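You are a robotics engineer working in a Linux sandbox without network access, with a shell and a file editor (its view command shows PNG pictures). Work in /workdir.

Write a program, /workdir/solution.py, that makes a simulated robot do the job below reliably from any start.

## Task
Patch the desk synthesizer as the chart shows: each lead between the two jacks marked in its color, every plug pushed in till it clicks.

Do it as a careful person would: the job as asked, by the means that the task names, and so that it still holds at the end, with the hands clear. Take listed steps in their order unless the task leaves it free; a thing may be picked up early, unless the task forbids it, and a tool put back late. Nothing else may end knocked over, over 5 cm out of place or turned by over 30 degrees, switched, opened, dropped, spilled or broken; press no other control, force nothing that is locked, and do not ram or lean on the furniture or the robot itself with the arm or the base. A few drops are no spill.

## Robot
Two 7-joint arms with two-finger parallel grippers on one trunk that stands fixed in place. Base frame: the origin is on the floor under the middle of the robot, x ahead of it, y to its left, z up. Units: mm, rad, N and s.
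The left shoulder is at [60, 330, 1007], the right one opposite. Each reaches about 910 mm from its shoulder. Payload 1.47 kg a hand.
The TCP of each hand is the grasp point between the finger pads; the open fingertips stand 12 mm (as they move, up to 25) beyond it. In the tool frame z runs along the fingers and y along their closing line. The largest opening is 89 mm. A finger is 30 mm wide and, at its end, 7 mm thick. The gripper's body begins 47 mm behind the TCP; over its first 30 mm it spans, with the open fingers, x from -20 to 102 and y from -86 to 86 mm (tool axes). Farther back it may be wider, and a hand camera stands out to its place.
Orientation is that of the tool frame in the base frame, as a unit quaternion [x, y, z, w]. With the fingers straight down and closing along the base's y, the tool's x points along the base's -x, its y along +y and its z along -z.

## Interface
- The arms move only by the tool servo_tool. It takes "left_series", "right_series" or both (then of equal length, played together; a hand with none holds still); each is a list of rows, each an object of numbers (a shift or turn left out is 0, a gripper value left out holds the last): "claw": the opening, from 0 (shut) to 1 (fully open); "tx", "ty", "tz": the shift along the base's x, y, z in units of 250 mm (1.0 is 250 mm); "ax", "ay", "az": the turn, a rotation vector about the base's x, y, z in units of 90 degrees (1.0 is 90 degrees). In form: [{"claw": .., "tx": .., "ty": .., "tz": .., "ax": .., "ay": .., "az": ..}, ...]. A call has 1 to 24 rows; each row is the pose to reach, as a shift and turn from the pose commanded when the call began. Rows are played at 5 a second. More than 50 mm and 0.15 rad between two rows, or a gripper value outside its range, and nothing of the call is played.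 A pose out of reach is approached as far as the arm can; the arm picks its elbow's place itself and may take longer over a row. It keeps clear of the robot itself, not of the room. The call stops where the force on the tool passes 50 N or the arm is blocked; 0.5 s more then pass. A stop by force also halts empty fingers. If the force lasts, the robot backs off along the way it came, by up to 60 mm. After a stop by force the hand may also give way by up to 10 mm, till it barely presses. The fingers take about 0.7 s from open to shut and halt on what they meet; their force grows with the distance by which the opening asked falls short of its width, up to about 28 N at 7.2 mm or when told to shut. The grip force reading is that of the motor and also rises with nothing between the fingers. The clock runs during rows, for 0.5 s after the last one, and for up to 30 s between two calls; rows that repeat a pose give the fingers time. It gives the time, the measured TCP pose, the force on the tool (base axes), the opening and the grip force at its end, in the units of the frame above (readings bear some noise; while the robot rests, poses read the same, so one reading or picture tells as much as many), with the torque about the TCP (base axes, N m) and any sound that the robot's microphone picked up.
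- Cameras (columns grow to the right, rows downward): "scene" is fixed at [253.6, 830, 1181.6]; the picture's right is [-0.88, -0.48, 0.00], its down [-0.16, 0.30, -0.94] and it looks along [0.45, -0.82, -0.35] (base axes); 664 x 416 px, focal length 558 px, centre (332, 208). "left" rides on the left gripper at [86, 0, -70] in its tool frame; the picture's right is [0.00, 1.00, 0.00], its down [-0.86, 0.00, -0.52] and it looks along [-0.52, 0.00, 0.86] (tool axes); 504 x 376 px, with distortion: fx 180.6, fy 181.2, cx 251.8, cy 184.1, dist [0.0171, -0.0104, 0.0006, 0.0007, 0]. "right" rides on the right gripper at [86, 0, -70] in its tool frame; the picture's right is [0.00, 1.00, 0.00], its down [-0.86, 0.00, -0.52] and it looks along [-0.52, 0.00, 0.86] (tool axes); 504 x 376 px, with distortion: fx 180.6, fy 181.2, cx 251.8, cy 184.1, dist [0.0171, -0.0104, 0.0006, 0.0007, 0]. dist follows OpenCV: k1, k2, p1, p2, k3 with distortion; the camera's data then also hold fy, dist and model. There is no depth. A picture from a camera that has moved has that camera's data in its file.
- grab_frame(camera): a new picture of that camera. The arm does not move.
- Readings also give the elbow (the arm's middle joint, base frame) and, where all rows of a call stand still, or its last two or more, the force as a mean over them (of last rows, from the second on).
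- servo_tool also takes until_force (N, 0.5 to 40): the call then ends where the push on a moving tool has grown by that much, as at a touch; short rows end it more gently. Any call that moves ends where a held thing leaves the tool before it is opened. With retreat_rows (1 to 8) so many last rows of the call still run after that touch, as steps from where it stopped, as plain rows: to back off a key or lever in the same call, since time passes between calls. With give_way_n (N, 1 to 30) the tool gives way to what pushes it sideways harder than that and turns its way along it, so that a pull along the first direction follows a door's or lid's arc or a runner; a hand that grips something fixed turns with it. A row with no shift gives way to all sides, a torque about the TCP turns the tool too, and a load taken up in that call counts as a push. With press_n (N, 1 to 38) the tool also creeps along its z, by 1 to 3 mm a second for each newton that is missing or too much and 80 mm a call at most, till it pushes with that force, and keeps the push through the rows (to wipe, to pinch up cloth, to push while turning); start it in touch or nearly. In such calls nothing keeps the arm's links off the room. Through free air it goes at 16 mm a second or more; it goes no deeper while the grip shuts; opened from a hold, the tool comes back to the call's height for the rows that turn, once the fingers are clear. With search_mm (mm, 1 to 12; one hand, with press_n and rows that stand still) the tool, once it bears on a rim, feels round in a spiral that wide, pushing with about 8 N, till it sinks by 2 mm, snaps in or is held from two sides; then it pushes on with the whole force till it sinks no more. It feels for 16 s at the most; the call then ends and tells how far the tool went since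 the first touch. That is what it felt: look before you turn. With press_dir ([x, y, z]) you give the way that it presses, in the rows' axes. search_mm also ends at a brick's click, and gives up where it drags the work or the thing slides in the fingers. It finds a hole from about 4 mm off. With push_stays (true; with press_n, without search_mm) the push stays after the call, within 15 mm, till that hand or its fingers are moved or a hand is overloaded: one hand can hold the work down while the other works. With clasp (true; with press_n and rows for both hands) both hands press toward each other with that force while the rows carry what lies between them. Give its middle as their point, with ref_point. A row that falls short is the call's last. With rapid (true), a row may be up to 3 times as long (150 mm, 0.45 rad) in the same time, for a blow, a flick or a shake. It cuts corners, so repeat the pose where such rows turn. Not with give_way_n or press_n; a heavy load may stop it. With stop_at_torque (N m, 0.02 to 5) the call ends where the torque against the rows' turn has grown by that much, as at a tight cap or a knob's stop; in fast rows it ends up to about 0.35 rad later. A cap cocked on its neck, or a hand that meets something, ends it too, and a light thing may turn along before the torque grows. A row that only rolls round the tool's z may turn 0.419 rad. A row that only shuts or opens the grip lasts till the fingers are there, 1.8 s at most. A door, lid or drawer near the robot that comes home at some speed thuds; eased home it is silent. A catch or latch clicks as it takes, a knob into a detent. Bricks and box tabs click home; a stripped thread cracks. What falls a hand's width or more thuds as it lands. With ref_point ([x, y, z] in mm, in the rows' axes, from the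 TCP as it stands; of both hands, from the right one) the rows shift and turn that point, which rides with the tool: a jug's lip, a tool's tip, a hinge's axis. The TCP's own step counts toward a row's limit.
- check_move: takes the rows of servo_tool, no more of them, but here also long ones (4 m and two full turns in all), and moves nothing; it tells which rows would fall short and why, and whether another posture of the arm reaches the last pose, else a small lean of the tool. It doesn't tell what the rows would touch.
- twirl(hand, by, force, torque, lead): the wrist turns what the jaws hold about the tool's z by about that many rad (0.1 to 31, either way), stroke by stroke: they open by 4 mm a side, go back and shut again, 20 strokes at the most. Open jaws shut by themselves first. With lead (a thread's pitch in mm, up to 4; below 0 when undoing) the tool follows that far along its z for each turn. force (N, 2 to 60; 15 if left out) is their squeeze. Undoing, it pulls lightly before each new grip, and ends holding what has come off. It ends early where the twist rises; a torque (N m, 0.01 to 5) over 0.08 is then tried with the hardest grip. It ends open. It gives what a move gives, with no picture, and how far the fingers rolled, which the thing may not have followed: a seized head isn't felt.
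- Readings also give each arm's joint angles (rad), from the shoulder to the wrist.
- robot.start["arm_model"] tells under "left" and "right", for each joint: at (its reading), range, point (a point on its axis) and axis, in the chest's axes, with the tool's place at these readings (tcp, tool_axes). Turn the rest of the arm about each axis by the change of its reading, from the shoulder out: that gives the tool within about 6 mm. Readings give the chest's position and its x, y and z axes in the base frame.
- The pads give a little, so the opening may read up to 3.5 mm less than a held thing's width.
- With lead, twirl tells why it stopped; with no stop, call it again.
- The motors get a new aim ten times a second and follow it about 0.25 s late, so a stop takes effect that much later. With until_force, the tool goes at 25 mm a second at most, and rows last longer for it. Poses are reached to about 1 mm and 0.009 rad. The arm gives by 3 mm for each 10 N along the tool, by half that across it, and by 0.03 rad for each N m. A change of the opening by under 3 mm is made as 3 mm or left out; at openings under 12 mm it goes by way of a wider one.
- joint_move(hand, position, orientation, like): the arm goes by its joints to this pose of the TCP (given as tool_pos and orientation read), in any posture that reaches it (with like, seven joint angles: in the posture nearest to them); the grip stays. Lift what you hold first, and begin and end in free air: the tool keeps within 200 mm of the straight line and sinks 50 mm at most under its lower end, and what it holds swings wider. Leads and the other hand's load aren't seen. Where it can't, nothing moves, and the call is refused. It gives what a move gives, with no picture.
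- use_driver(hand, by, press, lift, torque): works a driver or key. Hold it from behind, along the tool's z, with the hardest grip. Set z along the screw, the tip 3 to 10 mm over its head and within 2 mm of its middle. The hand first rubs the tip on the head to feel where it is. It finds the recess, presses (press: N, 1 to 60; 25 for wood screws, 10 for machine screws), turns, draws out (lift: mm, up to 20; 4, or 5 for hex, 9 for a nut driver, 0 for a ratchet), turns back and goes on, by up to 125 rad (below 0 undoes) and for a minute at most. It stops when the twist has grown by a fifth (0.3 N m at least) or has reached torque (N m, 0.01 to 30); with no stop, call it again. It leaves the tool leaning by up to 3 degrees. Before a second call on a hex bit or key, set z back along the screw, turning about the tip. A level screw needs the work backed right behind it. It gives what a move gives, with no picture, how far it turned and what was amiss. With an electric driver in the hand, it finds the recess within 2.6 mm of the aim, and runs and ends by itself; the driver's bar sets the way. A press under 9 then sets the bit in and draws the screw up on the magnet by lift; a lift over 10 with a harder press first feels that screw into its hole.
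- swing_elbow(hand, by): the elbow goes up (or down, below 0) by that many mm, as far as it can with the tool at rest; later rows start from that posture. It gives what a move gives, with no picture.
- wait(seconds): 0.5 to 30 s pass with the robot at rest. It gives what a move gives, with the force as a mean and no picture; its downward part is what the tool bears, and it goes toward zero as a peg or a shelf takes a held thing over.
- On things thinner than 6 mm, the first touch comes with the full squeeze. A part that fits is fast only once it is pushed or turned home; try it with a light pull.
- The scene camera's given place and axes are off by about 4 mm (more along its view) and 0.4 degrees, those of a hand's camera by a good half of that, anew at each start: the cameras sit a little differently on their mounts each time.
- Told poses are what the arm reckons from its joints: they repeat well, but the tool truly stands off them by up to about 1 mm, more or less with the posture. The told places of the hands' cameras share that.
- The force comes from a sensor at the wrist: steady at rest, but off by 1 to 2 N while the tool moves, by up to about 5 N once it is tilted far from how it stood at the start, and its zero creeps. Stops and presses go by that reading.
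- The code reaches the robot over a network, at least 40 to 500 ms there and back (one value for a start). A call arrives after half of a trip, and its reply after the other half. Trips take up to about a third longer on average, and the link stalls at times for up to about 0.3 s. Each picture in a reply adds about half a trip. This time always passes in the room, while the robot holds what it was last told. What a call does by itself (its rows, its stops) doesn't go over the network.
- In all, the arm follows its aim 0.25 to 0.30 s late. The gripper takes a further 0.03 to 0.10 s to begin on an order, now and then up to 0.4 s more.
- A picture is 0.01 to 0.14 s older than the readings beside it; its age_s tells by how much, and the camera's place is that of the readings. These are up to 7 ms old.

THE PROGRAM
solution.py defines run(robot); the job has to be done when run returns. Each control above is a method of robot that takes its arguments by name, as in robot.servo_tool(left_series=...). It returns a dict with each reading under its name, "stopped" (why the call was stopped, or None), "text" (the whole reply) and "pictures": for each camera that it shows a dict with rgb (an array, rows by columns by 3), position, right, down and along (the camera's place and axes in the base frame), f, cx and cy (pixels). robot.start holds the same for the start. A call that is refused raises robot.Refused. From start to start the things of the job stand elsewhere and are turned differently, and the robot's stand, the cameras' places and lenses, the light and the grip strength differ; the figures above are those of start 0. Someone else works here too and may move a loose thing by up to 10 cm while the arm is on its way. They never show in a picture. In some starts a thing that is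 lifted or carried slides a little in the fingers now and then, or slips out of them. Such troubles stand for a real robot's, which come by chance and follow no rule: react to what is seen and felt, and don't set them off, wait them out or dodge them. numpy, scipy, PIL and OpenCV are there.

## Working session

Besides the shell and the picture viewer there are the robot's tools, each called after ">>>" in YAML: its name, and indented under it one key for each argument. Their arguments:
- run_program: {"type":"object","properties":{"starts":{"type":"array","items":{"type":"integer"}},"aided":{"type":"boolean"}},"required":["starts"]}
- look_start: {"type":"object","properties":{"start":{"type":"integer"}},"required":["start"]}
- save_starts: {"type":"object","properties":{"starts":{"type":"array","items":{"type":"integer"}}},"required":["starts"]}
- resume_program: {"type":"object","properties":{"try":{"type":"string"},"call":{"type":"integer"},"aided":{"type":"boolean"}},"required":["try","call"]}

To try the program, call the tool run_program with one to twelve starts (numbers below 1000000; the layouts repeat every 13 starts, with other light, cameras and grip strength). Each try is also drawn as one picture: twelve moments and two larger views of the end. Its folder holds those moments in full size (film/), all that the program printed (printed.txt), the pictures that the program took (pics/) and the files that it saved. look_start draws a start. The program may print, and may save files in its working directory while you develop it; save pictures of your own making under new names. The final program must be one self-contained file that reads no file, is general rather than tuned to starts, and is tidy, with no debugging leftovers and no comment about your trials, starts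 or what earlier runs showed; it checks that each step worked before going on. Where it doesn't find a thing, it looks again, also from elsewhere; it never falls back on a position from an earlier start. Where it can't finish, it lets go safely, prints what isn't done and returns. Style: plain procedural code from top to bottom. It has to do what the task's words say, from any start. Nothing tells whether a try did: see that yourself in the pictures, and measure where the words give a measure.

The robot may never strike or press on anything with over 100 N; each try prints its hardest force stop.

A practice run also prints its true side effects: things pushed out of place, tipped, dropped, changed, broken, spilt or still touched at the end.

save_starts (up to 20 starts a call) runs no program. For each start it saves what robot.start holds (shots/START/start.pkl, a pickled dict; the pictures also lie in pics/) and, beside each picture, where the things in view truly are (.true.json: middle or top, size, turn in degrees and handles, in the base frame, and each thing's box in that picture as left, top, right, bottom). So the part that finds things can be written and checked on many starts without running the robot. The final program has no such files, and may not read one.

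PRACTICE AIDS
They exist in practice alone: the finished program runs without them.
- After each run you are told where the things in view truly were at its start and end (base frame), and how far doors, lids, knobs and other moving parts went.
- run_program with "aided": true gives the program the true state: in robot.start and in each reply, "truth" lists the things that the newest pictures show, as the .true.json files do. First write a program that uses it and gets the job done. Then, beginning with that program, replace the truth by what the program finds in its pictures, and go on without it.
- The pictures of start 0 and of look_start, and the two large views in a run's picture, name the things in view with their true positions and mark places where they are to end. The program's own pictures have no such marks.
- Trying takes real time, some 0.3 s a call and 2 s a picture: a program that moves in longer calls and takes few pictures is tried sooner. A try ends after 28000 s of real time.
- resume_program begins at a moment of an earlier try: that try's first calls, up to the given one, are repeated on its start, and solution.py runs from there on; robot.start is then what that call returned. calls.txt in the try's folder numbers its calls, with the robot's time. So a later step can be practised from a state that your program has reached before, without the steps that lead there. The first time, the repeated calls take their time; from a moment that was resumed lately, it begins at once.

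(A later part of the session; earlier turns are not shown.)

>>> run_program:
  starts: [39,40,41,42,43,44,45,46,47,48,49,50]

```text
start 39: the program ran to its end; ended at 51 s after 23 calls; force stops 0; side effects: none; picture: runs/036_start39/film.png
truly, at the start (base frame, mm): red patch lead middle [698.0, 274.0, 743.0]; red plug middle [804.0, 278.0, 746.0], turned -99.0 degrees; red plug middle [798.0, 239.0, 746.0], turned -99.0 degrees; blue patch lead middle [739.0, -393.0, 743.0]; blue plug middle [815.0, -315.0, 746.0], turned -70.0 degrees; blue plug middle [829.0, -352.0, 746.0], turned -70.0 degrees; green patch lead middle [617.0, 174.0, 743.0]; green plug middle [713.0, 221.0, 746.0], turned -75.0 degrees; green plug middle [723.0, 182.0, 746.0], turned -75.0 degrees; yellow patch lead middle [617.0, -297.0, 743.0]; yellow plug middle [723.0, -280.0, 746.0], turned -91.0 degrees; yellow plug middle [722.0, -320.0, 746.0], turned -91.0 degrees; orange patch lead middle [613.0, 339.0, 743.0]; orange plug middle [705.0, 393.0, 746.0], turned -70.0 degrees; orange plug middle [719.0, 355.0, 746.0], turned -70.0 degrees; purple patch lead middle [570.0, -378.0, 743.0]
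truly, at the end (base frame, mm): red patch lead middle [698.0, 274.0, 743.0]; red plug middle [804.0, 278.0, 746.0], turned -99.0 degrees; red plug middle [798.0, 239.0, 746.0], turned -99.0 degrees; blue patch lead middle [739.0, -393.0, 743.0]; blue plug middle [815.0, -315.0, 746.0], turned -70.0 degrees; blue plug middle [829.0, -352.0, 746.0], turned -70.0 degrees; green patch lead middle [617.0, 174.0, 743.0]; green plug middle [713.0, 221.0, 746.0], turned -75.0 degrees; green plug middle [723.0, 182.0, 746.0], turned -75.0 degrees; yellow patch lead middle [617.0, -297.0, 743.0]; yellow plug middle [723.0, -280.0, 746.0], turned -91.0 degrees; yellow plug middle [722.0, -320.0, 746.0], turned -91.0 degrees; orange patch lead middle [613.0, 339.0, 743.0]; orange plug middle [705.0, 393.0, 746.0], turned -70.0 degrees; orange plug middle [719.0, 355.0, 746.0], turned -70.0 degrees; purple patch lead middle [570.0, -378.0, 743.0]
Stopped: a hand could not get to its place.
Not done: all leads

start 40: the program ran to its end; ended at 91 s after 47 calls; force stops 0; side effects: none; picture: runs/036_start40/film.png
truly, at the start (base frame, mm): red patch lead middle [587.0, 303.0, 745.0]; red plug middle [670.0, 361.0, 746.0], turned 132.0 degrees; red plug middle [687.0, 333.0, 747.0], turned 103.0 degrees; blue patch lead middle [626.0, -397.0, 743.0]; blue plug middle [719.0, -345.0, 746.0], turned -71.0 degrees; blue plug middle [732.0, -383.0, 746.0], turned -71.0 degrees; green patch lead middle [738.0, 272.0, 743.0]; green plug middle [829.0, 327.0, 746.0], turned -70.0 degrees; green plug middle [843.0, 290.0, 746.0], turned -70.0 degrees; yellow patch lead middle [694.0, -238.0, 743.0]; yellow plug middle [796.0, -208.0, 746.0], turned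 -85.0 degrees; yellow plug middle [800.0, -248.0, 746.0], turned -85.0 degrees; orange patch lead middle [630.0, 439.0, 743.0]; orange plug middle [714.0, 509.0, 746.0], turned -59.0 degrees; orange plug middle [729.0, 471.0, 746.0], turned -59.0 degrees; purple patch lead middle [607.0, -308.0, 743.0]
truly, at the end (base frame, mm): red patch lead middle [587.0, 303.0, 745.0]; red plug middle [670.0, 361.0, 746.0], turned 132.0 degrees; red plug middle [687.0, 333.0, 747.0], turned 103.0 degrees; blue patch lead middle [626.0, -397.0, 743.0]; blue plug middle [719.0, -345.0, 746.0], turned -71.0 degrees; blue plug middle [732.0, -383.0, 746.0], turned -71.0 degrees; green patch lead middle [738.0, 272.0, 743.0]; green plug middle [829.0, 327.0, 746.0], turned -70.0 degrees; green plug middle [843.0, 290.0, 746.0], turned -70.0 degrees; yellow patch lead middle [694.0, -238.0, 743.0]; yellow plug middle [796.0, -208.0, 746.0], turned -85.0 degrees; yellow plug middle [800.0, -248.0, 746.0], turned -85.0 degrees; orange patch lead middle [630.0, 439.0, 743.0]; orange plug middle [714.0, 509.0, 746.0], turned -59.0 degrees; orange plug middle [729.0, 471.0, 746.0], turned -59.0 degrees; purple patch lead middle [607.0, -308.0, 743.0]
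Stopped: a hand could not get to its place.
Not done: all leads

start 41: the program ran to its end; ended at 49 s after 23 calls; force stops 0; side effects: none; picture: runs/036_start41/film.png
truly, at the start (base frame, mm): red patch lead middle [617.0, 180.0, 744.0]; red plug middle [705.0, 243.0, 746.0], turned -63.0 degrees; red plug middle [720.0, 201.0, 746.0], turned -67.0 degrees; blue patch lead middle [739.0, -426.0, 743.0]; blue plug middle [846.0, -426.0, 746.0], turned -101.0 degrees; blue plug middle [839.0, -466.0, 746.0], turned -101.0 degrees; green patch lead middle [659.0, 189.0, 744.0]; green plug middle [760.0, 149.0, 746.0], turned -121.0 degrees; green plug middle [736.0, 119.0, 746.0], turned -123.0 degrees; yellow patch lead middle [644.0, -345.0, 743.0]; yellow plug middle [754.0, -335.0, 746.0], turned -94.0 degrees; yellow plug middle [743.0, -375.0, 746.0], turned -95.0 degrees; orange patch lead middle [503.0, 379.0, 742.0]; orange plug middle [607.0, 355.0, 746.0], turned -114.0 degrees; orange plug middle [591.0, 318.0, 746.0], turned -114.0 degrees; purple patch lead middle [558.0, -411.0, 743.0]
truly, at the end (base frame, mm): red patch lead middle [617.0, 180.0, 744.0]; red plug middle [705.0, 243.0, 746.0], turned -63.0 degrees; red plug middle [720.0, 201.0, 746.0], turned -67.0 degrees; blue patch lead middle [739.0, -426.0, 743.0]; blue plug middle [846.0, -426.0, 746.0], turned -101.0 degrees; blue plug middle [839.0, -466.0, 746.0], turned -101.0 degrees; green patch lead middle [659.0, 189.0, 744.0]; green plug middle [760.0, 149.0, 746.0], turned -121.0 degrees; green plug middle [736.0, 119.0, 746.0], turned -123.0 degrees; yellow patch lead middle [644.0, -345.0, 743.0]; yellow plug middle [754.0, -335.0, 746.0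], turned -94.0 degrees; yellow plug middle [743.0, -375.0, 746.0], turned -95.0 degrees; orange patch lead middle [503.0, 379.0, 742.0]; orange plug middle [607.0, 355.0, 746.0], turned -114.0 degrees; orange plug middle [591.0, 318.0, 746.0], turned -114.0 degrees; purple patch lead middle [558.0, -411.0, 743.0]
Stopped: a hand could not get to its place.
Not done: all leads

start 42: the program ran to its end; ended at 90 s after 47 calls; force stops 0; side effects: none; picture: runs/036_start42/film.png
truly, at the start (base frame, mm): red patch lead middle [693.0, 405.0, 744.0]; red plug middle [797.0, 412.0, 746.0], turned -97.0 degrees; red plug middle [797.0, 378.0, 746.0], turned -96.0 degrees; blue patch lead middle [713.0, -221.0, 743.0]; blue plug middle [820.0, -219.0, 746.0], turned -100.0 degrees; blue plug middle [813.0, -259.0, 746.0], turned -100.0 degrees; green patch lead middle [628.0, 276.0, 743.0]; green plug middle [719.0, 331.0, 746.0], turned -70.0 degrees; green plug middle [733.0, 293.0, 746.0], turned -70.0 degrees; yellow patch lead middle [601.0, -219.0, 743.0]; yellow plug middle [699.0, -177.0, 746.0], turned -79.0 degrees; yellow plug middle [708.0, -217.0, 746.0], turned -76.0 degrees; orange patch lead middle [598.0, 436.0, 743.0]; orange plug middle [687.0, 506.0, 746.0], turned -63.0 degrees; orange plug middle [695.0, 461.0, 747.0], turned -55.0 degrees; purple patch lead middle [614.0, -314.0, 743.0]
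truly, at the end (base frame, mm): red patch lead middle [693.0, 405.0, 744.0]; red plug middle [797.0, 412.0, 746.0], turned -97.0 degrees; red plug middle [797.0, 378.0, 746.0], turned -96.0 degrees; blue patch lead middle [713.0, -221.0, 743.0]; blue plug middle [820.0, -219.0, 746.0], turned -100.0 degrees; blue plug middle [813.0, -259.0, 746.0], turned -100.0 degrees; green patch lead middle [628.0, 276.0, 743.0]; green plug middle [719.0, 331.0, 746.0], turned -70.0 degrees; green plug middle [733.0, 293.0, 746.0], turned -70.0 degrees; yellow patch lead middle [601.0, -219.0, 743.0]; yellow plug middle [699.0, -177.0, 746.0], turned -79.0 degrees; yellow plug middle [708.0, -217.0, 746.0], turned -76.0 degrees; orange patch lead middle [598.0, 436.0, 743.0]; orange plug middle [687.0, 506.0, 746.0], turned -63.0 degrees; orange plug middle [695.0, 461.0, 747.0], turned -55.0 degrees; purple patch lead middle [614.0, -314.0, 743.0]
Stopped: a hand could not get to its place.
Not done: all leads

start 43: the program ran to its end; ended at 49 s after 23 calls; force stops 0; side effects: none; picture: runs/036_start43/film.png
truly, at the start (base frame, mm): red patch lead middle [736.0, 255.0, 743.0]; red plug middle [839.0, 268.0, 746.0], turned -97.0 degrees; red plug middle [840.0, 227.0, 746.0], turned -93.0 degrees; blue patch lead middle [730.0, -423.0, 743.0]; blue plug middle [824.0, -370.0, 746.0], turned -96.0 degrees; blue plug middle [820.0, -410.0, 746.0], turned -96.0 degrees; green patch lead middle [651.0, 256.0, 744.0]; green plug middle [758.0, 241.0, 746.0], turned -104.0 degrees; green plug middle [747.0, 221.0, 746.0], turned -98.0 degrees; yellow patch lead middle [625.0, -318.0, 743.0]; yellow plug middle [724.0, -277.0, 746.0],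 turned -79.0 degrees; yellow plug middle [732.0, -317.0, 746.0], turned -79.0 degrees; orange patch lead middle [746.0, 333.0, 743.0]; orange plug middle [838.0, 387.0, 746.0], turned -71.0 degrees; orange plug middle [852.0, 349.0, 746.0], turned -71.0 degrees; purple patch lead middle [628.0, -383.0, 743.0]
truly, at the end (base frame, mm): red patch lead middle [736.0, 255.0, 743.0]; red plug middle [839.0, 268.0, 746.0], turned -97.0 degrees; red plug middle [840.0, 227.0, 746.0], turned -93.0 degrees; blue patch lead middle [730.0, -423.0, 743.0]; blue plug middle [824.0, -370.0, 746.0], turned -96.0 degrees; blue plug middle [820.0, -410.0, 746.0], turned -96.0 degrees; green patch lead middle [651.0, 256.0, 744.0]; green plug middle [758.0, 241.0, 746.0], turned -104.0 degrees; green plug middle [747.0, 221.0, 746.0], turned -98.0 degrees; yellow patch lead middle [625.0, -318.0, 743.0]; yellow plug middle [732.0, -317.0, 746.0], turned -79.0 degrees; orange patch lead middle [746.0, 333.0, 743.0]; orange plug middle [838.0, 387.0, 746.0], turned -71.0 degrees; orange plug middle [852.0, 349.0, 746.0], turned -71.0 degrees; purple patch lead middle [628.0, -383.0, 743.0]; purple plug middle [733.0, -363.0, 746.0], turned -90.0 degrees
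Stopped: a hand could not get to its place.
Not done: all leads

start 44: the program ran to its end; ended at 51 s after 23 calls; force stops 0; side effects: none; picture: runs/036_start44/film.png
truly, at the start (base frame, mm): red patch lead middle [584.0, 282.0, 746.0]; red plug middle [682.0, 273.0, 746.0], turned 93.0 degrees; red plug middle [671.0, 224.0, 746.0], turned 53.0 degrees; blue patch lead middle [719.0, -439.0, 743.0]; blue plug middle [819.0, -477.0, 746.0], turned -121.0 degrees; blue plug middle [798.0, -511.0, 746.0], turned -121.0 degrees; green patch lead middle [656.0, 216.0, 743.0]; green plug middle [760.0, 188.0, 746.0], turned -116.0 degrees; green plug middle [740.0, 153.0, 746.0], turned -114.0 degrees; yellow patch lead middle [564.0, -351.0, 743.0]; yellow plug middle [667.0, -322.0, 746.0], turned -85.0 degrees; yellow plug middle [670.0, -362.0, 746.0], turned -85.0 degrees; orange patch lead middle [590.0, 264.0, 746.0]; orange plug middle [663.0, 339.0, 746.0], turned -58.0 degrees; orange plug middle [695.0, 301.0, 746.0], turned -63.0 degrees; purple patch lead middle [666.0, -378.0, 744.0]
truly, at the end (base frame, mm): red patch lead middle [584.0, 282.0, 746.0]; red plug middle [682.0, 273.0, 746.0], turned 93.0 degrees; red plug middle [671.0, 224.0, 746.0], turned 53.0 degrees; blue patch lead middle [719.0, -439.0, 743.0]; blue plug middle [819.0, -477.0, 746.0], turned -121.0 degrees; blue plug middle [798.0, -511.0, 746.0], turned -121.0 degrees; green patch lead middle [656.0, 216.0, 743.0]; green plug middle [760.0, 188.0, 746.0], turned -116.0 degrees; green plug middle [740.0, 153.0, 746.0], turned -114.0 degrees; yellow patch lead middle [564.0, -351.0, 743.0]; yellow plug middle [667.0, -322.0, 746.0],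 turned -85.0 degrees; yellow plug middle [670.0, -362.0, 746.0], turned -85.0 degrees; orange patch lead middle [590.0, 264.0, 746.0]; orange plug middle [663.0, 339.0, 746.0], turned -58.0 degrees; orange plug middle [695.0, 301.0, 746.0], turned -63.0 degrees; purple patch lead middle [666.0, -378.0, 744.0]
Stopped: a hand could not get to its place.
Not done: all leads

start 45: the program ran to its end; ended at 86 s after 47 calls; force stops 0; side effects: none; picture: runs/036_start45/film.png
truly, at the start (base frame, mm): red patch lead middle [686.0, 297.0, 743.0]; red plug middle [783.0, 345.0, 746.0], turned -74.0 degrees; red plug middle [792.0, 305.0, 746.0], turned -74.0 degrees; blue patch lead middle [697.0, -376.0, 743.0]; blue plug middle [801.0, -404.0, 746.0], turned -119.0 degrees; blue plug middle [782.0, -439.0, 746.0], turned -119.0 degrees; green patch lead middle [646.0, 203.0, 751.0]; green plug middle [743.0, 243.0, 746.0], turned 114.0 degrees; green plug middle [746.0, 219.0, 746.0], turned 96.0 degrees; yellow patch lead middle [711.0, -255.0, 743.0]; yellow plug middle [818.0, -250.0, 746.0], turned -98.0 degrees; yellow plug middle [812.0, -290.0, 746.0], turned -98.0 degrees; orange patch lead middle [624.0, 441.0, 743.0]; orange plug middle [727.0, 410.0, 746.0], turned -118.0 degrees; orange plug middle [708.0, 375.0, 746.0], turned -118.0 degrees; purple patch lead middle [571.0, -285.0, 743.0]
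truly, at the end (base frame, mm): red patch lead middle [686.0, 297.0, 743.0]; red plug middle [783.0, 345.0, 746.0], turned -74.0 degrees; red plug middle [792.0, 305.0, 746.0], turned -74.0 degrees; blue patch lead middle [697.0, -376.0, 743.0]; blue plug middle [801.0, -404.0, 746.0], turned -119.0 degrees; blue plug middle [782.0, -439.0, 746.0], turned -119.0 degrees; green plug middle [743.0, 243.0, 746.0], turned 114.0 degrees; yellow patch lead middle [711.0, -255.0, 743.0]; yellow plug middle [818.0, -250.0, 746.0], turned -98.0 degrees; yellow plug middle [812.0, -290.0, 746.0], turned -98.0 degrees; orange patch lead middle [624.0, 441.0, 743.0]; orange plug middle [727.0, 410.0, 746.0], turned -118.0 degrees; orange plug middle [708.0, 375.0, 746.0], turned -118.0 degrees; purple patch lead middle [571.0, -285.0, 743.0]; purple plug middle [678.0, -288.0, 746.0], turned -103.0 degrees; purple plug middle [669.0, -327.0, 746.0], turned -103.0 degrees
Stopped: a hand could not get to its place.
Not done: all leads

start 46: the program ran to its end; ended at 5241 s after 2672 calls; force stops 0; side effects: none; picture: runs/036_start46/film.png
truly, at the start (base frame, mm): red patch lead middle [744.0, 294.0, 744.0]; red plug middle [826.0, 362.0, 746.0], turned -61.0 degrees; red plug middle [844.0, 328.0, 746.0], turned -62.0 degrees; blue patch lead middle [587.0, -467.0, 743.0]; blue plug middle [687.0, -428.0, 746.0], turned -79.0 degrees; blue plug middle [694.0, -468.0, 746.0], turned -79.0 degrees; green patch lead middle [744.0, 263.0, 745.0]; green plug middle [849.0, 247.0, 746.0], turned -109.0 degrees; green plug middle [835.0, 208.0, 746.0], turned -112.0 degrees; yellow patch lead middle [619.0, -238.0, 743.0]; yellow plug middle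 [725.0, -234.0, 746.0], turned -98.0 degrees; yellow plug middle [720.0, -273.0, 746.0], turned -98.0 degrees; orange patch lead middle [639.0, 320.0, 743.0]; orange plug middle [709.0, 401.0, 746.0], turned -52.0 degrees; orange plug middle [734.0, 369.0, 746.0], turned -52.0 degrees; purple patch lead middle [661.0, -329.0, 743.0]
truly, at the end (base frame, mm): red patch lead middle [613.0, 296.0, 746.0]; red plug middle [699.0, 241.0, 746.0], turned 67.0 degrees; red plug middle [643.0, 222.0, 748.0], turned 5.0 degrees; blue patch lead middle [712.0, 100.0, 867.0]; blue plug middle [682.0, 140.0, 808.0], turned -37.0 degrees; blue plug middle [639.0, 88.0, 808.0], turned -51.0 degrees; green patch lead middle [602.0, 454.0, 745.0]; green plug middle [660.0, 392.0, 746.0], turned 79.0 degrees; green plug middle [717.0, 428.0, 746.0], turned 54.0 degrees; yellow patch lead middle [590.0, -300.0, 745.0]; yellow plug middle [628.0, -222.0, 747.0], turned -69.0 degrees; yellow plug middle [698.0, -251.0, 747.0], turned -38.0 degrees; orange patch lead middle [684.0, -49.0, 890.0]; orange plug middle [642.0, 20.0, 808.0], turned -120.0 degrees; orange plug middle [647.0, -116.0, 808.0], turned -124.0 degrees; purple patch lead middle [610.0, -528.0, 749.0]
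green lead: a hand could not get to its place
green lead: a hand could not get to its place
green lead: a hand could not get to its place
green lead: a hand could not get to its place
green lead: a hand could not get to its place
green lead: a hand could not get to its place
green lead: it has to be laid out and taken again
green lead: a hand could not get to its place
green lead: a hand could not get to its place
green lead: a hand could not get to its place
green lead: a hand could not get to its place
green lead: a hand could not get to its place
red lead: a hand could not get to its place
red lead: a hand could not get to its place
red lead: a hand could not get to its place
red lead: a hand could not get to its place
red lead: a hand could not get to its place
red lead: a hand could not get to its place
red lead: a hand could not get to its place
red lead: a hand could not get to its place
red lead: a hand could not get to its place
red lead: a hand could not get to its place
red lead: a hand could not get to its place
red lead: a hand could not get to its place
yellow lead: a hand could not get to its place
yellow lead: a hand could not get to its place
yellow lead: a hand could not get to its place
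yellow lead: a hand could not get to its place
yellow lead: a hand could not get to its place
yellow lead: a hand could not get to its place
yellow lead: a hand could not get to its place
yellow lead: a hand could not get to its place
yellow lead: a hand could not get to its place
yellow lead: a hand could not get to its place
yellow lead: a hand could not get to its place
yellow lead: a hand could not get to its place
purple lead: a hand could not get to its place
purple lead: a hand could not get to its place
purple lead: a hand could not get to its place
purple lead: a hand could not get to its place
purple lead: a hand could not get to its place
purple lead: a hand could not get to its place
purple lead: a hand could not get to its place
purple lead: a hand could not get to its place
purple lead: a hand could not get to its place
purple lead: a hand could not get to its place
purple lead: a hand could not get to its place
purple lead: a hand could not get to its place
Not done: red lead (0 of 2 plugs in), yellow lead (0 of 2 plugs in), green lead (0 of 2 plugs in), purple lead (0 of 2 plugs in)

start 47: the program ran to its end; ended at 49 s after 23 calls; force stops 0; side effects: none; picture: runs/036_start47/film.png
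truly, at the start (base frame, mm): red patch lead middle [768.0, 152.0, 743.0]; red plug middle [827.0, 146.0, 746.0], turned -56.0 degrees; red plug middle [849.0, 112.0, 746.0], turned -56.0 degrees; blue patch lead middle [737.0, -472.0, 744.0]; blue plug middle [840.0, -512.0, 746.0], turned -123.0 degrees; blue plug middle [804.0, -553.0, 746.0], turned -125.0 degrees; green patch lead middle [630.0, 118.0, 743.0]; green plug middle [721.0, 174.0, 746.0], turned -69.0 degrees; green plug middle [735.0, 137.0, 746.0], turned -69.0 degrees; yellow patch lead middle [644.0, -336.0, 743.0]; yellow plug middle [751.0, -330.0, 746.0], turned -97.0 degrees; yellow plug middle [746.0, -369.0, 746.0], turned -97.0 degrees; orange patch lead middle [756.0, 347.0, 743.0]; orange plug middle [855.0, 306.0, 746.0], turned -124.0 degrees; orange plug middle [833.0, 272.0, 746.0], turned -124.0 degrees; purple patch lead middle [706.0, -440.0, 743.0]
truly, at the end (base frame, mm): red patch lead middle [768.0, 152.0, 743.0]; red plug middle [827.0, 146.0, 746.0], turned -56.0 degrees; red plug middle [849.0, 112.0, 746.0], turned -56.0 degrees; blue patch lead middle [737.0, -472.0, 744.0]; blue plug middle [840.0, -512.0, 746.0], turned -123.0 degrees; blue plug middle [804.0, -553.0, 746.0], turned -125.0 degrees; green patch lead middle [630.0, 118.0, 743.0]; green plug middle [721.0, 174.0, 746.0], turned -69.0 degrees; green plug middle [735.0, 137.0, 746.0], turned -69.0 degrees; yellow patch lead middle [644.0, -336.0, 743.0]; yellow plug middle [751.0, -330.0, 746.0], turned -97.0 degrees; yellow plug middle [746.0, -369.0, 746.0], turned -97.0 degrees; orange patch lead middle [756.0, 347.0, 743.0]; orange plug middle [855.0, 306.0, 746.0], turned -124.0 degrees;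 orange plug middle [833.0, 272.0, 746.0], turned -124.0 degrees; purple patch lead middle [706.0, -440.0, 743.0]
Stopped: a hand could not get to its place.
Not done: all leads

start 48: the program ran to its end; ended at 46 s after 23 calls; force stops 0; side effects: none; picture: runs/036_start48/film.png
truly, at the start (base frame, mm): red patch lead middle [534.0, 291.0, 743.0]; red plug middle [640.0, 287.0, 746.0], turned -103.0 degrees; red plug middle [631.0, 248.0, 746.0], turned -103.0 degrees; blue patch lead middle [734.0, -426.0, 743.0]; blue plug middle [818.0, -359.0, 746.0], turned -65.0 degrees; blue plug middle [835.0, -395.0, 746.0], turned -65.0 degrees; green patch lead middle [586.0, 145.0, 743.0]; green plug middle [677.0, 200.0, 746.0], turned -70.0 degrees; green plug middle [691.0, 162.0, 746.0], turned -70.0 degrees; yellow patch lead middle [644.0, -301.0, 743.0]; yellow plug middle [750.0, -282.0, 746.0], turned -91.0 degrees; yellow plug middle [749.0, -322.0, 746.0], turned -91.0 degrees; orange patch lead middle [757.0, 229.0, 743.0]; orange plug middle [860.0, 256.0, 746.0], turned -85.0 degrees; orange plug middle [864.0, 216.0, 746.0], turned -85.0 degrees; purple patch lead middle [586.0, -377.0, 743.0]
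truly, at the end (base frame, mm): red patch lead middle [534.0, 291.0, 743.0]; red plug middle [640.0, 287.0, 746.0], turned -103.0 degrees; red plug middle [631.0, 248.0, 746.0], turned -103.0 degrees; blue patch lead middle [734.0, -426.0, 743.0]; blue plug middle [818.0, -359.0, 746.0], turned -65.0 degrees; blue plug middle [835.0, -395.0, 746.0], turned -65.0 degrees; green patch lead middle [586.0, 145.0, 743.0]; green plug middle [677.0, 200.0, 746.0], turned -70.0 degrees; green plug middle [691.0, 162.0, 746.0], turned -70.0 degrees; yellow patch lead middle [644.0, -301.0, 743.0]; yellow plug middle [750.0, -282.0, 746.0], turned -91.0 degrees; yellow plug middle [749.0, -322.0, 746.0], turned -91.0 degrees; orange patch lead middle [757.0, 229.0, 743.0]; orange plug middle [860.0, 256.0, 746.0], turned -85.0 degrees; orange plug middle [864.0, 216.0, 746.0], turned -85.0 degrees; purple patch lead middle [586.0, -377.0, 743.0]
Stopped: a hand could not get to its place.
Not done: all leads

start 49: the program ran to its end; ended at 2482 s after 1463 calls; force stops 0; side effects: sy purple lead is still touched; picture: runs/036_start49/film.png
truly, at the start (base frame, mm): red patch lead middle [718.0, 298.0, 743.0]; red plug middle [813.0, 286.0, 746.0], turned -90.0 degrees; red plug middle [813.0, 246.0, 746.0], turned -90.0 degrees; blue patch lead middle [759.0, -418.0, 743.0]; blue plug middle [864.0, -396.0, 746.0], turned -89.0 degrees; blue plug middle [864.0, -436.0, 746.0], turned -89.0 degrees; green patch lead middle [604.0, 225.0, 743.0]; green plug middle [695.0, 281.0, 746.0], turned -69.0 degrees; green plug middle [709.0, 243.0, 746.0], turned -69.0 degrees; yellow patch lead middle [514.0, -236.0, 743.0]; yellow plug middle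 [621.0, -228.0, 746.0], turned -96.0 degrees; yellow plug middle [616.0, -268.0, 746.0], turned -96.0 degrees; orange patch lead middle [631.0, 425.0, 743.0]; orange plug middle [732.0, 460.0, 746.0], turned -82.0 degrees; orange plug middle [738.0, 421.0, 746.0], turned -82.0 degrees; purple patch lead middle [610.0, -336.0, 743.0]
truly, at the end (base frame, mm): red patch lead middle [591.0, 529.0, 744.0]; red plug middle [698.0, 526.0, 746.0], turned -80.0 degrees; red plug middle [669.0, 504.0, 746.0], turned -60.0 degrees; blue patch lead middle [690.0, 97.0, 864.0]; blue plug middle [661.0, 141.0, 808.0], turned -1.0 degrees; blue plug middle [616.0, 91.0, 808.0], turned -68.0 degrees; green patch lead middle [607.0, 367.0, 747.0]; green plug middle [722.0, 335.0, 746.0], turned -134.0 degrees; green plug middle [655.0, 312.0, 746.0], turned -85.0 degrees; yellow patch lead middle [616.0, -369.0, 745.0]; yellow plug middle [728.0, -300.0, 746.0], turned 152.0 degrees; yellow plug middle [605.0, -278.0, 746.0], turned 130.0 degrees; orange patch lead middle [631.0, 428.0, 743.0]; orange plug middle [732.0, 460.0, 746.0], turned -81.0 degrees; orange plug middle [738.0, 421.0, 746.0], turned -88.0 degrees; purple patch lead middle [639.0, -55.0, 895.0]
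green lead: a hand could not get to its place
green lead: a hand could not get to its place
green lead: a hand could not get to its place
green lead: a hand could not get to its place
green lead: the fingers missed the cable
green lead: it has to be laid out and taken again
green lead: a hand could not get to its place
green lead: the fingers missed the cable
green lead: a hand could not get to its place
green lead: a hand could not get to its place
green lead: a hand could not get to its place
green lead: a hand could not get to its place
red lead: a hand could not get to its place
red lead: a hand could not get to its place
red lead: a hand could not get to its place
red lead: a hand could not get to its place
red lead: a hand could not get to its place
red lead: a hand could not get to its place
red lead: a hand could not get to its place
red lead: a hand could not get to its place
red lead: a hand could not get to its place
red lead: a hand could not get to its place
red lead: a hand could not get to its place
red lead: a hand could not get to its place
yellow lead: a hand could not get to its place
yellow lead: a hand could not get to its place
yellow lead: a hand could not get to its place
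yellow lead: a hand could not get to its place
yellow lead: a hand could not get to its place
yellow lead: a hand could not get to its place
yellow lead: the fingers missed the cable
yellow lead: a hand could not get to its place
yellow lead: a hand could not get to its place
yellow lead: a hand could not get to its place
yellow lead: a hand could not get to its place
yellow lead: a hand could not get to its place
purple lead: a hand could not get to its place
purple lead: a hand could not get to its place
purple lead: a hand could not get to its place
purple lead: a hand could not get to its place
purple lead: a hand could not get to its place
purple lead: a hand could not get to its place
purple lead: a hand could not get to its place
purple lead: a hand could not get to its place
purple lead: a hand could not get to its place
purple lead: a hand could not get to its place
purple lead: a hand could not get to its place
purple lead: a hand could not get to its place
Stopped: a hand could not get to its place.
Not done: red lead (0 of 2 plugs in), orange lead (0 of 2 plugs in), yellow lead (0 of 2 plugs in), green lead (0 of 2 plugs in), purple lead (0 of 2 plugs in)

start 50: the program ran to its end; ended at 49 s after 23 calls; force stops 0; side effects: none; picture: runs/036_start50/film.png
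truly, at the start (base frame, mm): red patch lead middle [705.0, 251.0, 743.0]; red plug middle [811.0, 263.0, 746.0], turned -95.0 degrees; red plug middle [808.0, 223.0, 746.0], turned -95.0 degrees; blue patch lead middle [767.0, -477.0, 747.0]; blue plug middle [873.0, -489.0, 746.0], turned -109.0 degrees; blue plug middle [860.0, -527.0, 746.0], turned -109.0 degrees; green patch lead middle [650.0, 121.0, 743.0]; green plug middle [744.0, 171.0, 746.0], turned -73.0 degrees; green plug middle [755.0, 132.0, 746.0], turned -73.0 degrees; yellow patch lead middle [707.0, -413.0, 743.0]; yellow plug middle [792.0, -350.0, 746.0], turned -62.0 degrees; yellow plug middle [811.0, -385.0, 746.0], turned -62.0 degrees; orange patch lead middle [506.0, 299.0, 742.0]; orange plug middle [609.0, 328.0, 746.0], turned -85.0 degrees; orange plug middle [613.0, 288.0, 746.0], turned -85.0 degrees; purple patch lead middle [633.0, -496.0, 743.0]
truly, at the end (base frame, mm): red patch lead middle [705.0, 251.0, 743.0]; red plug middle [811.0, 263.0, 746.0], turned -95.0 degrees; red plug middle [808.0, 223.0, 746.0], turned -95.0 degrees; blue patch lead middle [767.0, -477.0, 747.0]; blue plug middle [873.0, -489.0, 746.0], turned -109.0 degrees; blue plug middle [860.0, -527.0, 746.0], turned -109.0 degrees; green patch lead middle [650.0, 121.0, 743.0]; green plug middle [744.0, 171.0, 746.0], turned -73.0 degrees; green plug middle [755.0, 132.0, 746.0], turned -73.0 degrees; yellow patch lead middle [707.0, -413.0, 743.0]; yellow plug middle [792.0, -350.0, 746.0], turned -62.0 degrees; yellow plug middle [811.0, -385.0, 746.0], turned -62.0 degrees; orange patch lead middle [506.0, 299.0, 742.0]; orange plug middle [609.0, 328.0, 746.0], turned -85.0 degrees; orange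 plug middle [613.0, 288.0, 746.0], turned -85.0 degrees; purple patch lead middle [633.0, -496.0, 743.0]
Stopped: a hand could not get to its place.
Not done: all leads
```

```bash
cd /workdir; for s in 39 40; do echo == $s; grep -v " look " runs/036_start$s/log.txt | sed -E 's/(\.[0-9]{2})[0-9]+/\1/g; s/array//g' | cut -c1-200| head -30; done; echo == 46; grep -E "bent|short|refused|posture|TROUBLE|blocked" runs/036_start46/log.txt | sed -E 's/(\.[0-9]{2})[0-9]+/\1/g; s/array//g' | cut -c1-200 | head -30
```

```text
== 39
   7.6 bent left [-0.20, -0.40, 0.03, 2.30, 0.18, 0.64, -0.28] [-5.1, 315.1, 1297.2]
   9.8 posture left [-0.18, 0.03, 0.15, 2.33, 0.10, 0.16, -0.13] [121.2, 333.0, 1298.0]
  15.9 bent left [0.96, -1.09, -1.13, 2.56, 0.6, 0.15, -1.58] [-43.1, 563.0, 1161.1]
  18.7 posture left [1.37, -1.46, -1.41, 2.77, 0.52, -0.42, -1.86] [54.1, 625.0, 1045.9]
  21.1 elbow left [1.53, -0.80, -1.94, 2.65, -1.06, -0.68, -0.24] [101.2, 556.0, 1196.0]
  28.8 bent right [-0.19, -0.4, 0.01, 2.29, 0.18, 0.64, -0.28] [-3.9, -315.9, 1297.0]
  31.0 posture right [-0.16, 0.03, 0.13, 2.33, 0.07, 0.16, -0.10] [121.0, -332.9, 1297.8]
  37.4 bent right [0.96, -1.08, -1.13, 2.55, 0.62, 0.16, -1.60] [-43.1, -561.9, 1162.1]
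  39.4 posture right [1.37, -1.47, -1.43, 2.77, 0.47, -0.43, -1.83] [56.1, -625.1, 1043.1]
  41.8 elbow right [1.52, -0.83, -1.92, 2.66, -1.02, -0.66, -0.3] [98.1, -560.9, 1190.0]
  44.8 design [710.0, -50.0, 796.7, -0.14] 1.93
  48.2 short [(([  6.56, -22.51, -11.4       ]), ([-0.00, -0.00,  0.00]))] [[3.06, -1.59, -1.62, 1.90, 0.38, -1.39, -1.60]]
  49.3 short [(([  6.36, -22.01, -11.1       ]), ([-0.00, -0.00,  0.00]))] [[3.06, -1.63, -1.59, 1.89, 0.36, -1.40, -1.64]]
  49.3 TROUBLE fatal a hand could not get to its place
== 40
   7.6 bent left [-0.18, -0.40, 0.01, 2.3, 0.17, 0.64, -0.28] [-5.1, 316.9, 1297.0]
   9.8 posture left [-0.14, 0.03, 0.11, 2.33, 0.09, 0.16, -0.12] [121.1, 333.0, 1297.9]
  15.4 bent left [0.96, -1.09, -1.13, 2.55, 0.62, 0.16, -1.61] [-41.9, 562.9, 1162.0]
  18.1 posture left [1.37, -1.45, -1.42, 2.77, 0.48, -0.42, -1.83] [54.0, 624.9, 1047.9]
  20.4 elbow left [1.53, -0.80, -1.94, 2.65, -1.06, -0.68, -0.25] [100.9, 556.9, 1196.0]
  27.6 bent right [-0.21, -0.40, 0.03, 2.30, 0.18, 0.64, -0.29] [-4.9, -313.9, 1297.2]
  29.9 posture right [-0.18, 0.03, 0.15, 2.33, 0.10, 0.17, -0.12] [121.1, -333.0, 1298.0]
  35.5 bent right [0.96, -1.08, -1.13, 2.55, 0.62, 0.16, -1.60] [-42.0, -562.0, 1163.0]
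  37.3 posture right [1.37, -1.45, -1.42, 2.77, 0.48, -0.42, -1.83] [53.0, -624.9, 1046.8]
  39.6 elbow right [1.52, -0.82, -1.93, 2.66, -1.02, -0.67, -0.3] [98.0, -560.1, 1191.9]
  42.5 design [715.0, 50.0, 796.7, 0.14] 1.87
  55.8 bent left [0.96, -1.09, -1.13, 2.55, 0.62, 0.15, -1.60] [-42.1, 563.0, 1161.0]
  58.5 posture left [1.37, -1.45, -1.42, 2.77, 0.48, -0.41, -1.83] [53.1, 624.9, 1049.0]
  60.8 elbow left [1.53, -0.80, -1.95, 2.65, -1.07, -0.67, -0.25] [100.9, 555.9, 1196.2]
  60.8 panel [721.11, 52.38, 797.44] 6.34 [0.04, 0.11, 0.27] [-0.02, 0.13, -0.08] [0.0, 0.0, 0.0] [0.0, 0.0, 0.0] [15] 0.14
  60.8 panel [721.31, 52.24, 797.31] 6.44 [0.04, 0.1, 0.2] [0.01, 0.03, -0.02] [0.0, 0.0, 0.0] [0.0, 0.0, 0.0] [16] 0.1
  60.8 panel [721.31, 52.09, 797.55] 6.44 [0.04, 0.12, 0.32] [0.04, 0.01, -0.01] [0.0, 0.0, 0.0] [0.0, 0.0, 0.0] [13] 0.14
  60.8 panel [721.53, 51.96, 797.14] 6.22 [-0.04, 0.1, 0.58] [-0.02, 0.01, -0.2] [0.0, 0.0, 0.0] [0.0, 0.0, 0.0] [15, 15, 14] 0.14
  60.8 found panel 44
  79.6 bent left [0.97, -1.10, -1.13, 2.56, 0.60, 0.15, -1.59] [-42.9, 563.9, 1160.1]
  82.2 posture left [1.36, -1.45, -1.43, 2.77, 0.48, -0.41, -1.83] [52.9, 625.1, 1047.0]
  84.6 elbow left [1.53, -0.80, -1.95, 2.64, -1.07, -0.67, -0.24] [101.0, 557.1, 1195.9]
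  88.1 short [(([ 6.47,  9.23, -4.86 ]), ([-0.00,  0.01 , -0.02]))] [[3.06, -1.56, -1.60, 1.42, 0.61, -1.39, -1.64]]
  89.0 short [(([ 6.57,  9.13, -4.76 ]), ([-0.00 ,  0.01, -0.02]))] [[3.06, -1.56, -1.61, 1.42, 0.61, -1.39, -1.63]]
  89.0 TROUBLE fatal a hand could not get to its place
== 46
   7.7 bent left [-0.19, -0.40, 0.01, 2.3, 0.17, 0.64, -0.28] [-5.1, 317.0, 1296.9]
  10.0 posture left [-0.15, 0.03, 0.13, 2.33, 0.10, 0.17, -0.12] [121.0, 333.0, 1298.0]
  16.6 bent left [0.96, -1.08, -1.12, 2.55, 0.62, 0.15, -1.60] [-42.9, 562.1, 1162.9]
  19.5 posture left [1.37, -1.45, -1.42, 2.77, 0.48, -0.41, -1.83] [54.1, 625.1, 1046.8]
  29.3 bent right [-0.21, -0.40, 0.03, 2.30, 0.19, 0.64, -0.29] [-5.0, -314.0, 1297.0]
  31.8 posture right [-0.17, 0.03, 0.14, 2.33, 0.08, 0.17, -0.11] [121.1, -332.9, 1298.0]
  38.2 bent right [0.96, -1.09, -1.13, 2.55, 0.62, 0.16, -1.60] [-42.2, -562.8, 1161.0]
  41.1 posture right [1.37, -1.45, -1.42, 2.77, 0.48, -0.42, -1.83] [54.0, -625.0, 1046.9]
  62.3 bent left [0.96, -1.08, -1.12, 2.56, 0.64, 0.15, -1.62] [-43.0, 561.9, 1163.0]
  65.3 posture left [1.36, -1.45, -1.41, 2.77, 0.50, -0.41, -1.84] [52.1, 624.8, 1050.2]
  89.7 bent left [0.96, -1.09, -1.13, 2.55, 0.60, 0.16, -1.59] [-42.9, 563.0, 1161.0]
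  92.6 posture left [1.37, -1.46, -1.42, 2.77, 0.50, -0.42, -1.85] [55.0, 625.0, 1045.1]
 116.1 bent right [0.96, -1.08, -1.12, 2.56, 0.61, 0.15, -1.59] [-42.9, -561.9, 1163.0]
 118.4 posture right [1.37, -1.45, -1.43, 2.77, 0.46, -0.41, -1.82] [54.0, -625.1, 1047.0]
 129.4 bent left [-0.20, -0.40, 0.03, 2.3, 0.19, 0.64, -0.29] [-5.0, 315.1, 1296.9]
 131.9 posture left [-0.17, 0.03, 0.14, 2.33, 0.09, 0.16, -0.12] [121.1, 332.9, 1298.1]
 164.6 bent right [0.96, -1.09, -1.13, 2.55, 0.63, 0.16, -1.61] [-42.8, -562.1, 1161.9]
 167.5 posture right [1.37, -1.46, -1.42, 2.77, 0.48, -0.42, -1.84] [54.0, -625.0, 1046.1]
 199.8 short [(([-3.69,  0.97, -7.23]), ([ 0.00, -0.00, -0.03])), (([0.64, 0.20, 0.07]), ([-0.00, -0.00,  0.00]))] [[3.05, -1.48, -1.60, 1.89, 0.38, -1.48, -1.53], [-0.19, 0.09, 0.65, 1.62, -0.01, 0.9
 200.9 short [(([-3.59,  0.97, -7.13]), ([ 0.00, -0.00, -0.03])), (([-0.55, -0.09,  0.27]), ([-0.00,  0.00 ,  0.00 ]))] [[3.05, -1.48, -1.60, 1.90, 0.38, -1.48, -1.53], [-0.19, 0.09, 0.65, 1.61, -0.02
 200.9 TROUBLE green a hand could not get to its place 3.2 11.9
 211.5 bent right [0.96, -1.09, -1.12, 2.55, 0.64, 0.16, -1.63] [-42.9, -562.0, 1161.9]
 214.4 posture right [1.37, -1.46, -1.41, 2.77, 0.50, -0.43, -1.84] [56.1, -625.1, 1046.2]
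 237.4 bent right [0.96, -1.09, -1.12, 2.56, 0.64, 0.16, -1.62] [-43.2, -562.2, 1161.9]
 240.3 posture right [1.37, -1.45, -1.41, 2.76, 0.50, -0.41, -1.84] [53.9, -625.2, 1047.9]
 271.3 short [(([-3.42,  0.82, -8.30]), ([ 0.00, -0.00, -0.03])), (([-0.59,  2.11, -5.43]), ([0.00, 0.02, 0.00]))] [[3.06, -1.47, -1.60, 1.89, 0.38, -1.48, -1.53], [-0.18, 0.08, 0.63, 1.62, 0.0, 0.90,
 272.4 short [(([-3.82,  0.72, -7.10]), ([ 0.00, -0.00, -0.03])), (([-0.49,  1.31, -2.53]), ([ 0.00,  0.01, -0.00]))] [[3.06, -1.49, -1.59, 1.89, 0.37, -1.48, -1.55], [-0.18, 0.08, 0.63, 1.62, -0.01, 
 272.4 TROUBLE green a hand could not get to its place 3.2 11.9
 282.9 bent right [0.96, -1.09, -1.13, 2.55, 0.62, 0.16, -1.61] [-43.1, -562.0, 1162.1]
 285.9 posture right [1.37, -1.46, -1.42, 2.77, 0.48, -0.42, -1.84] [54.0, -625.0, 1045.9]
```

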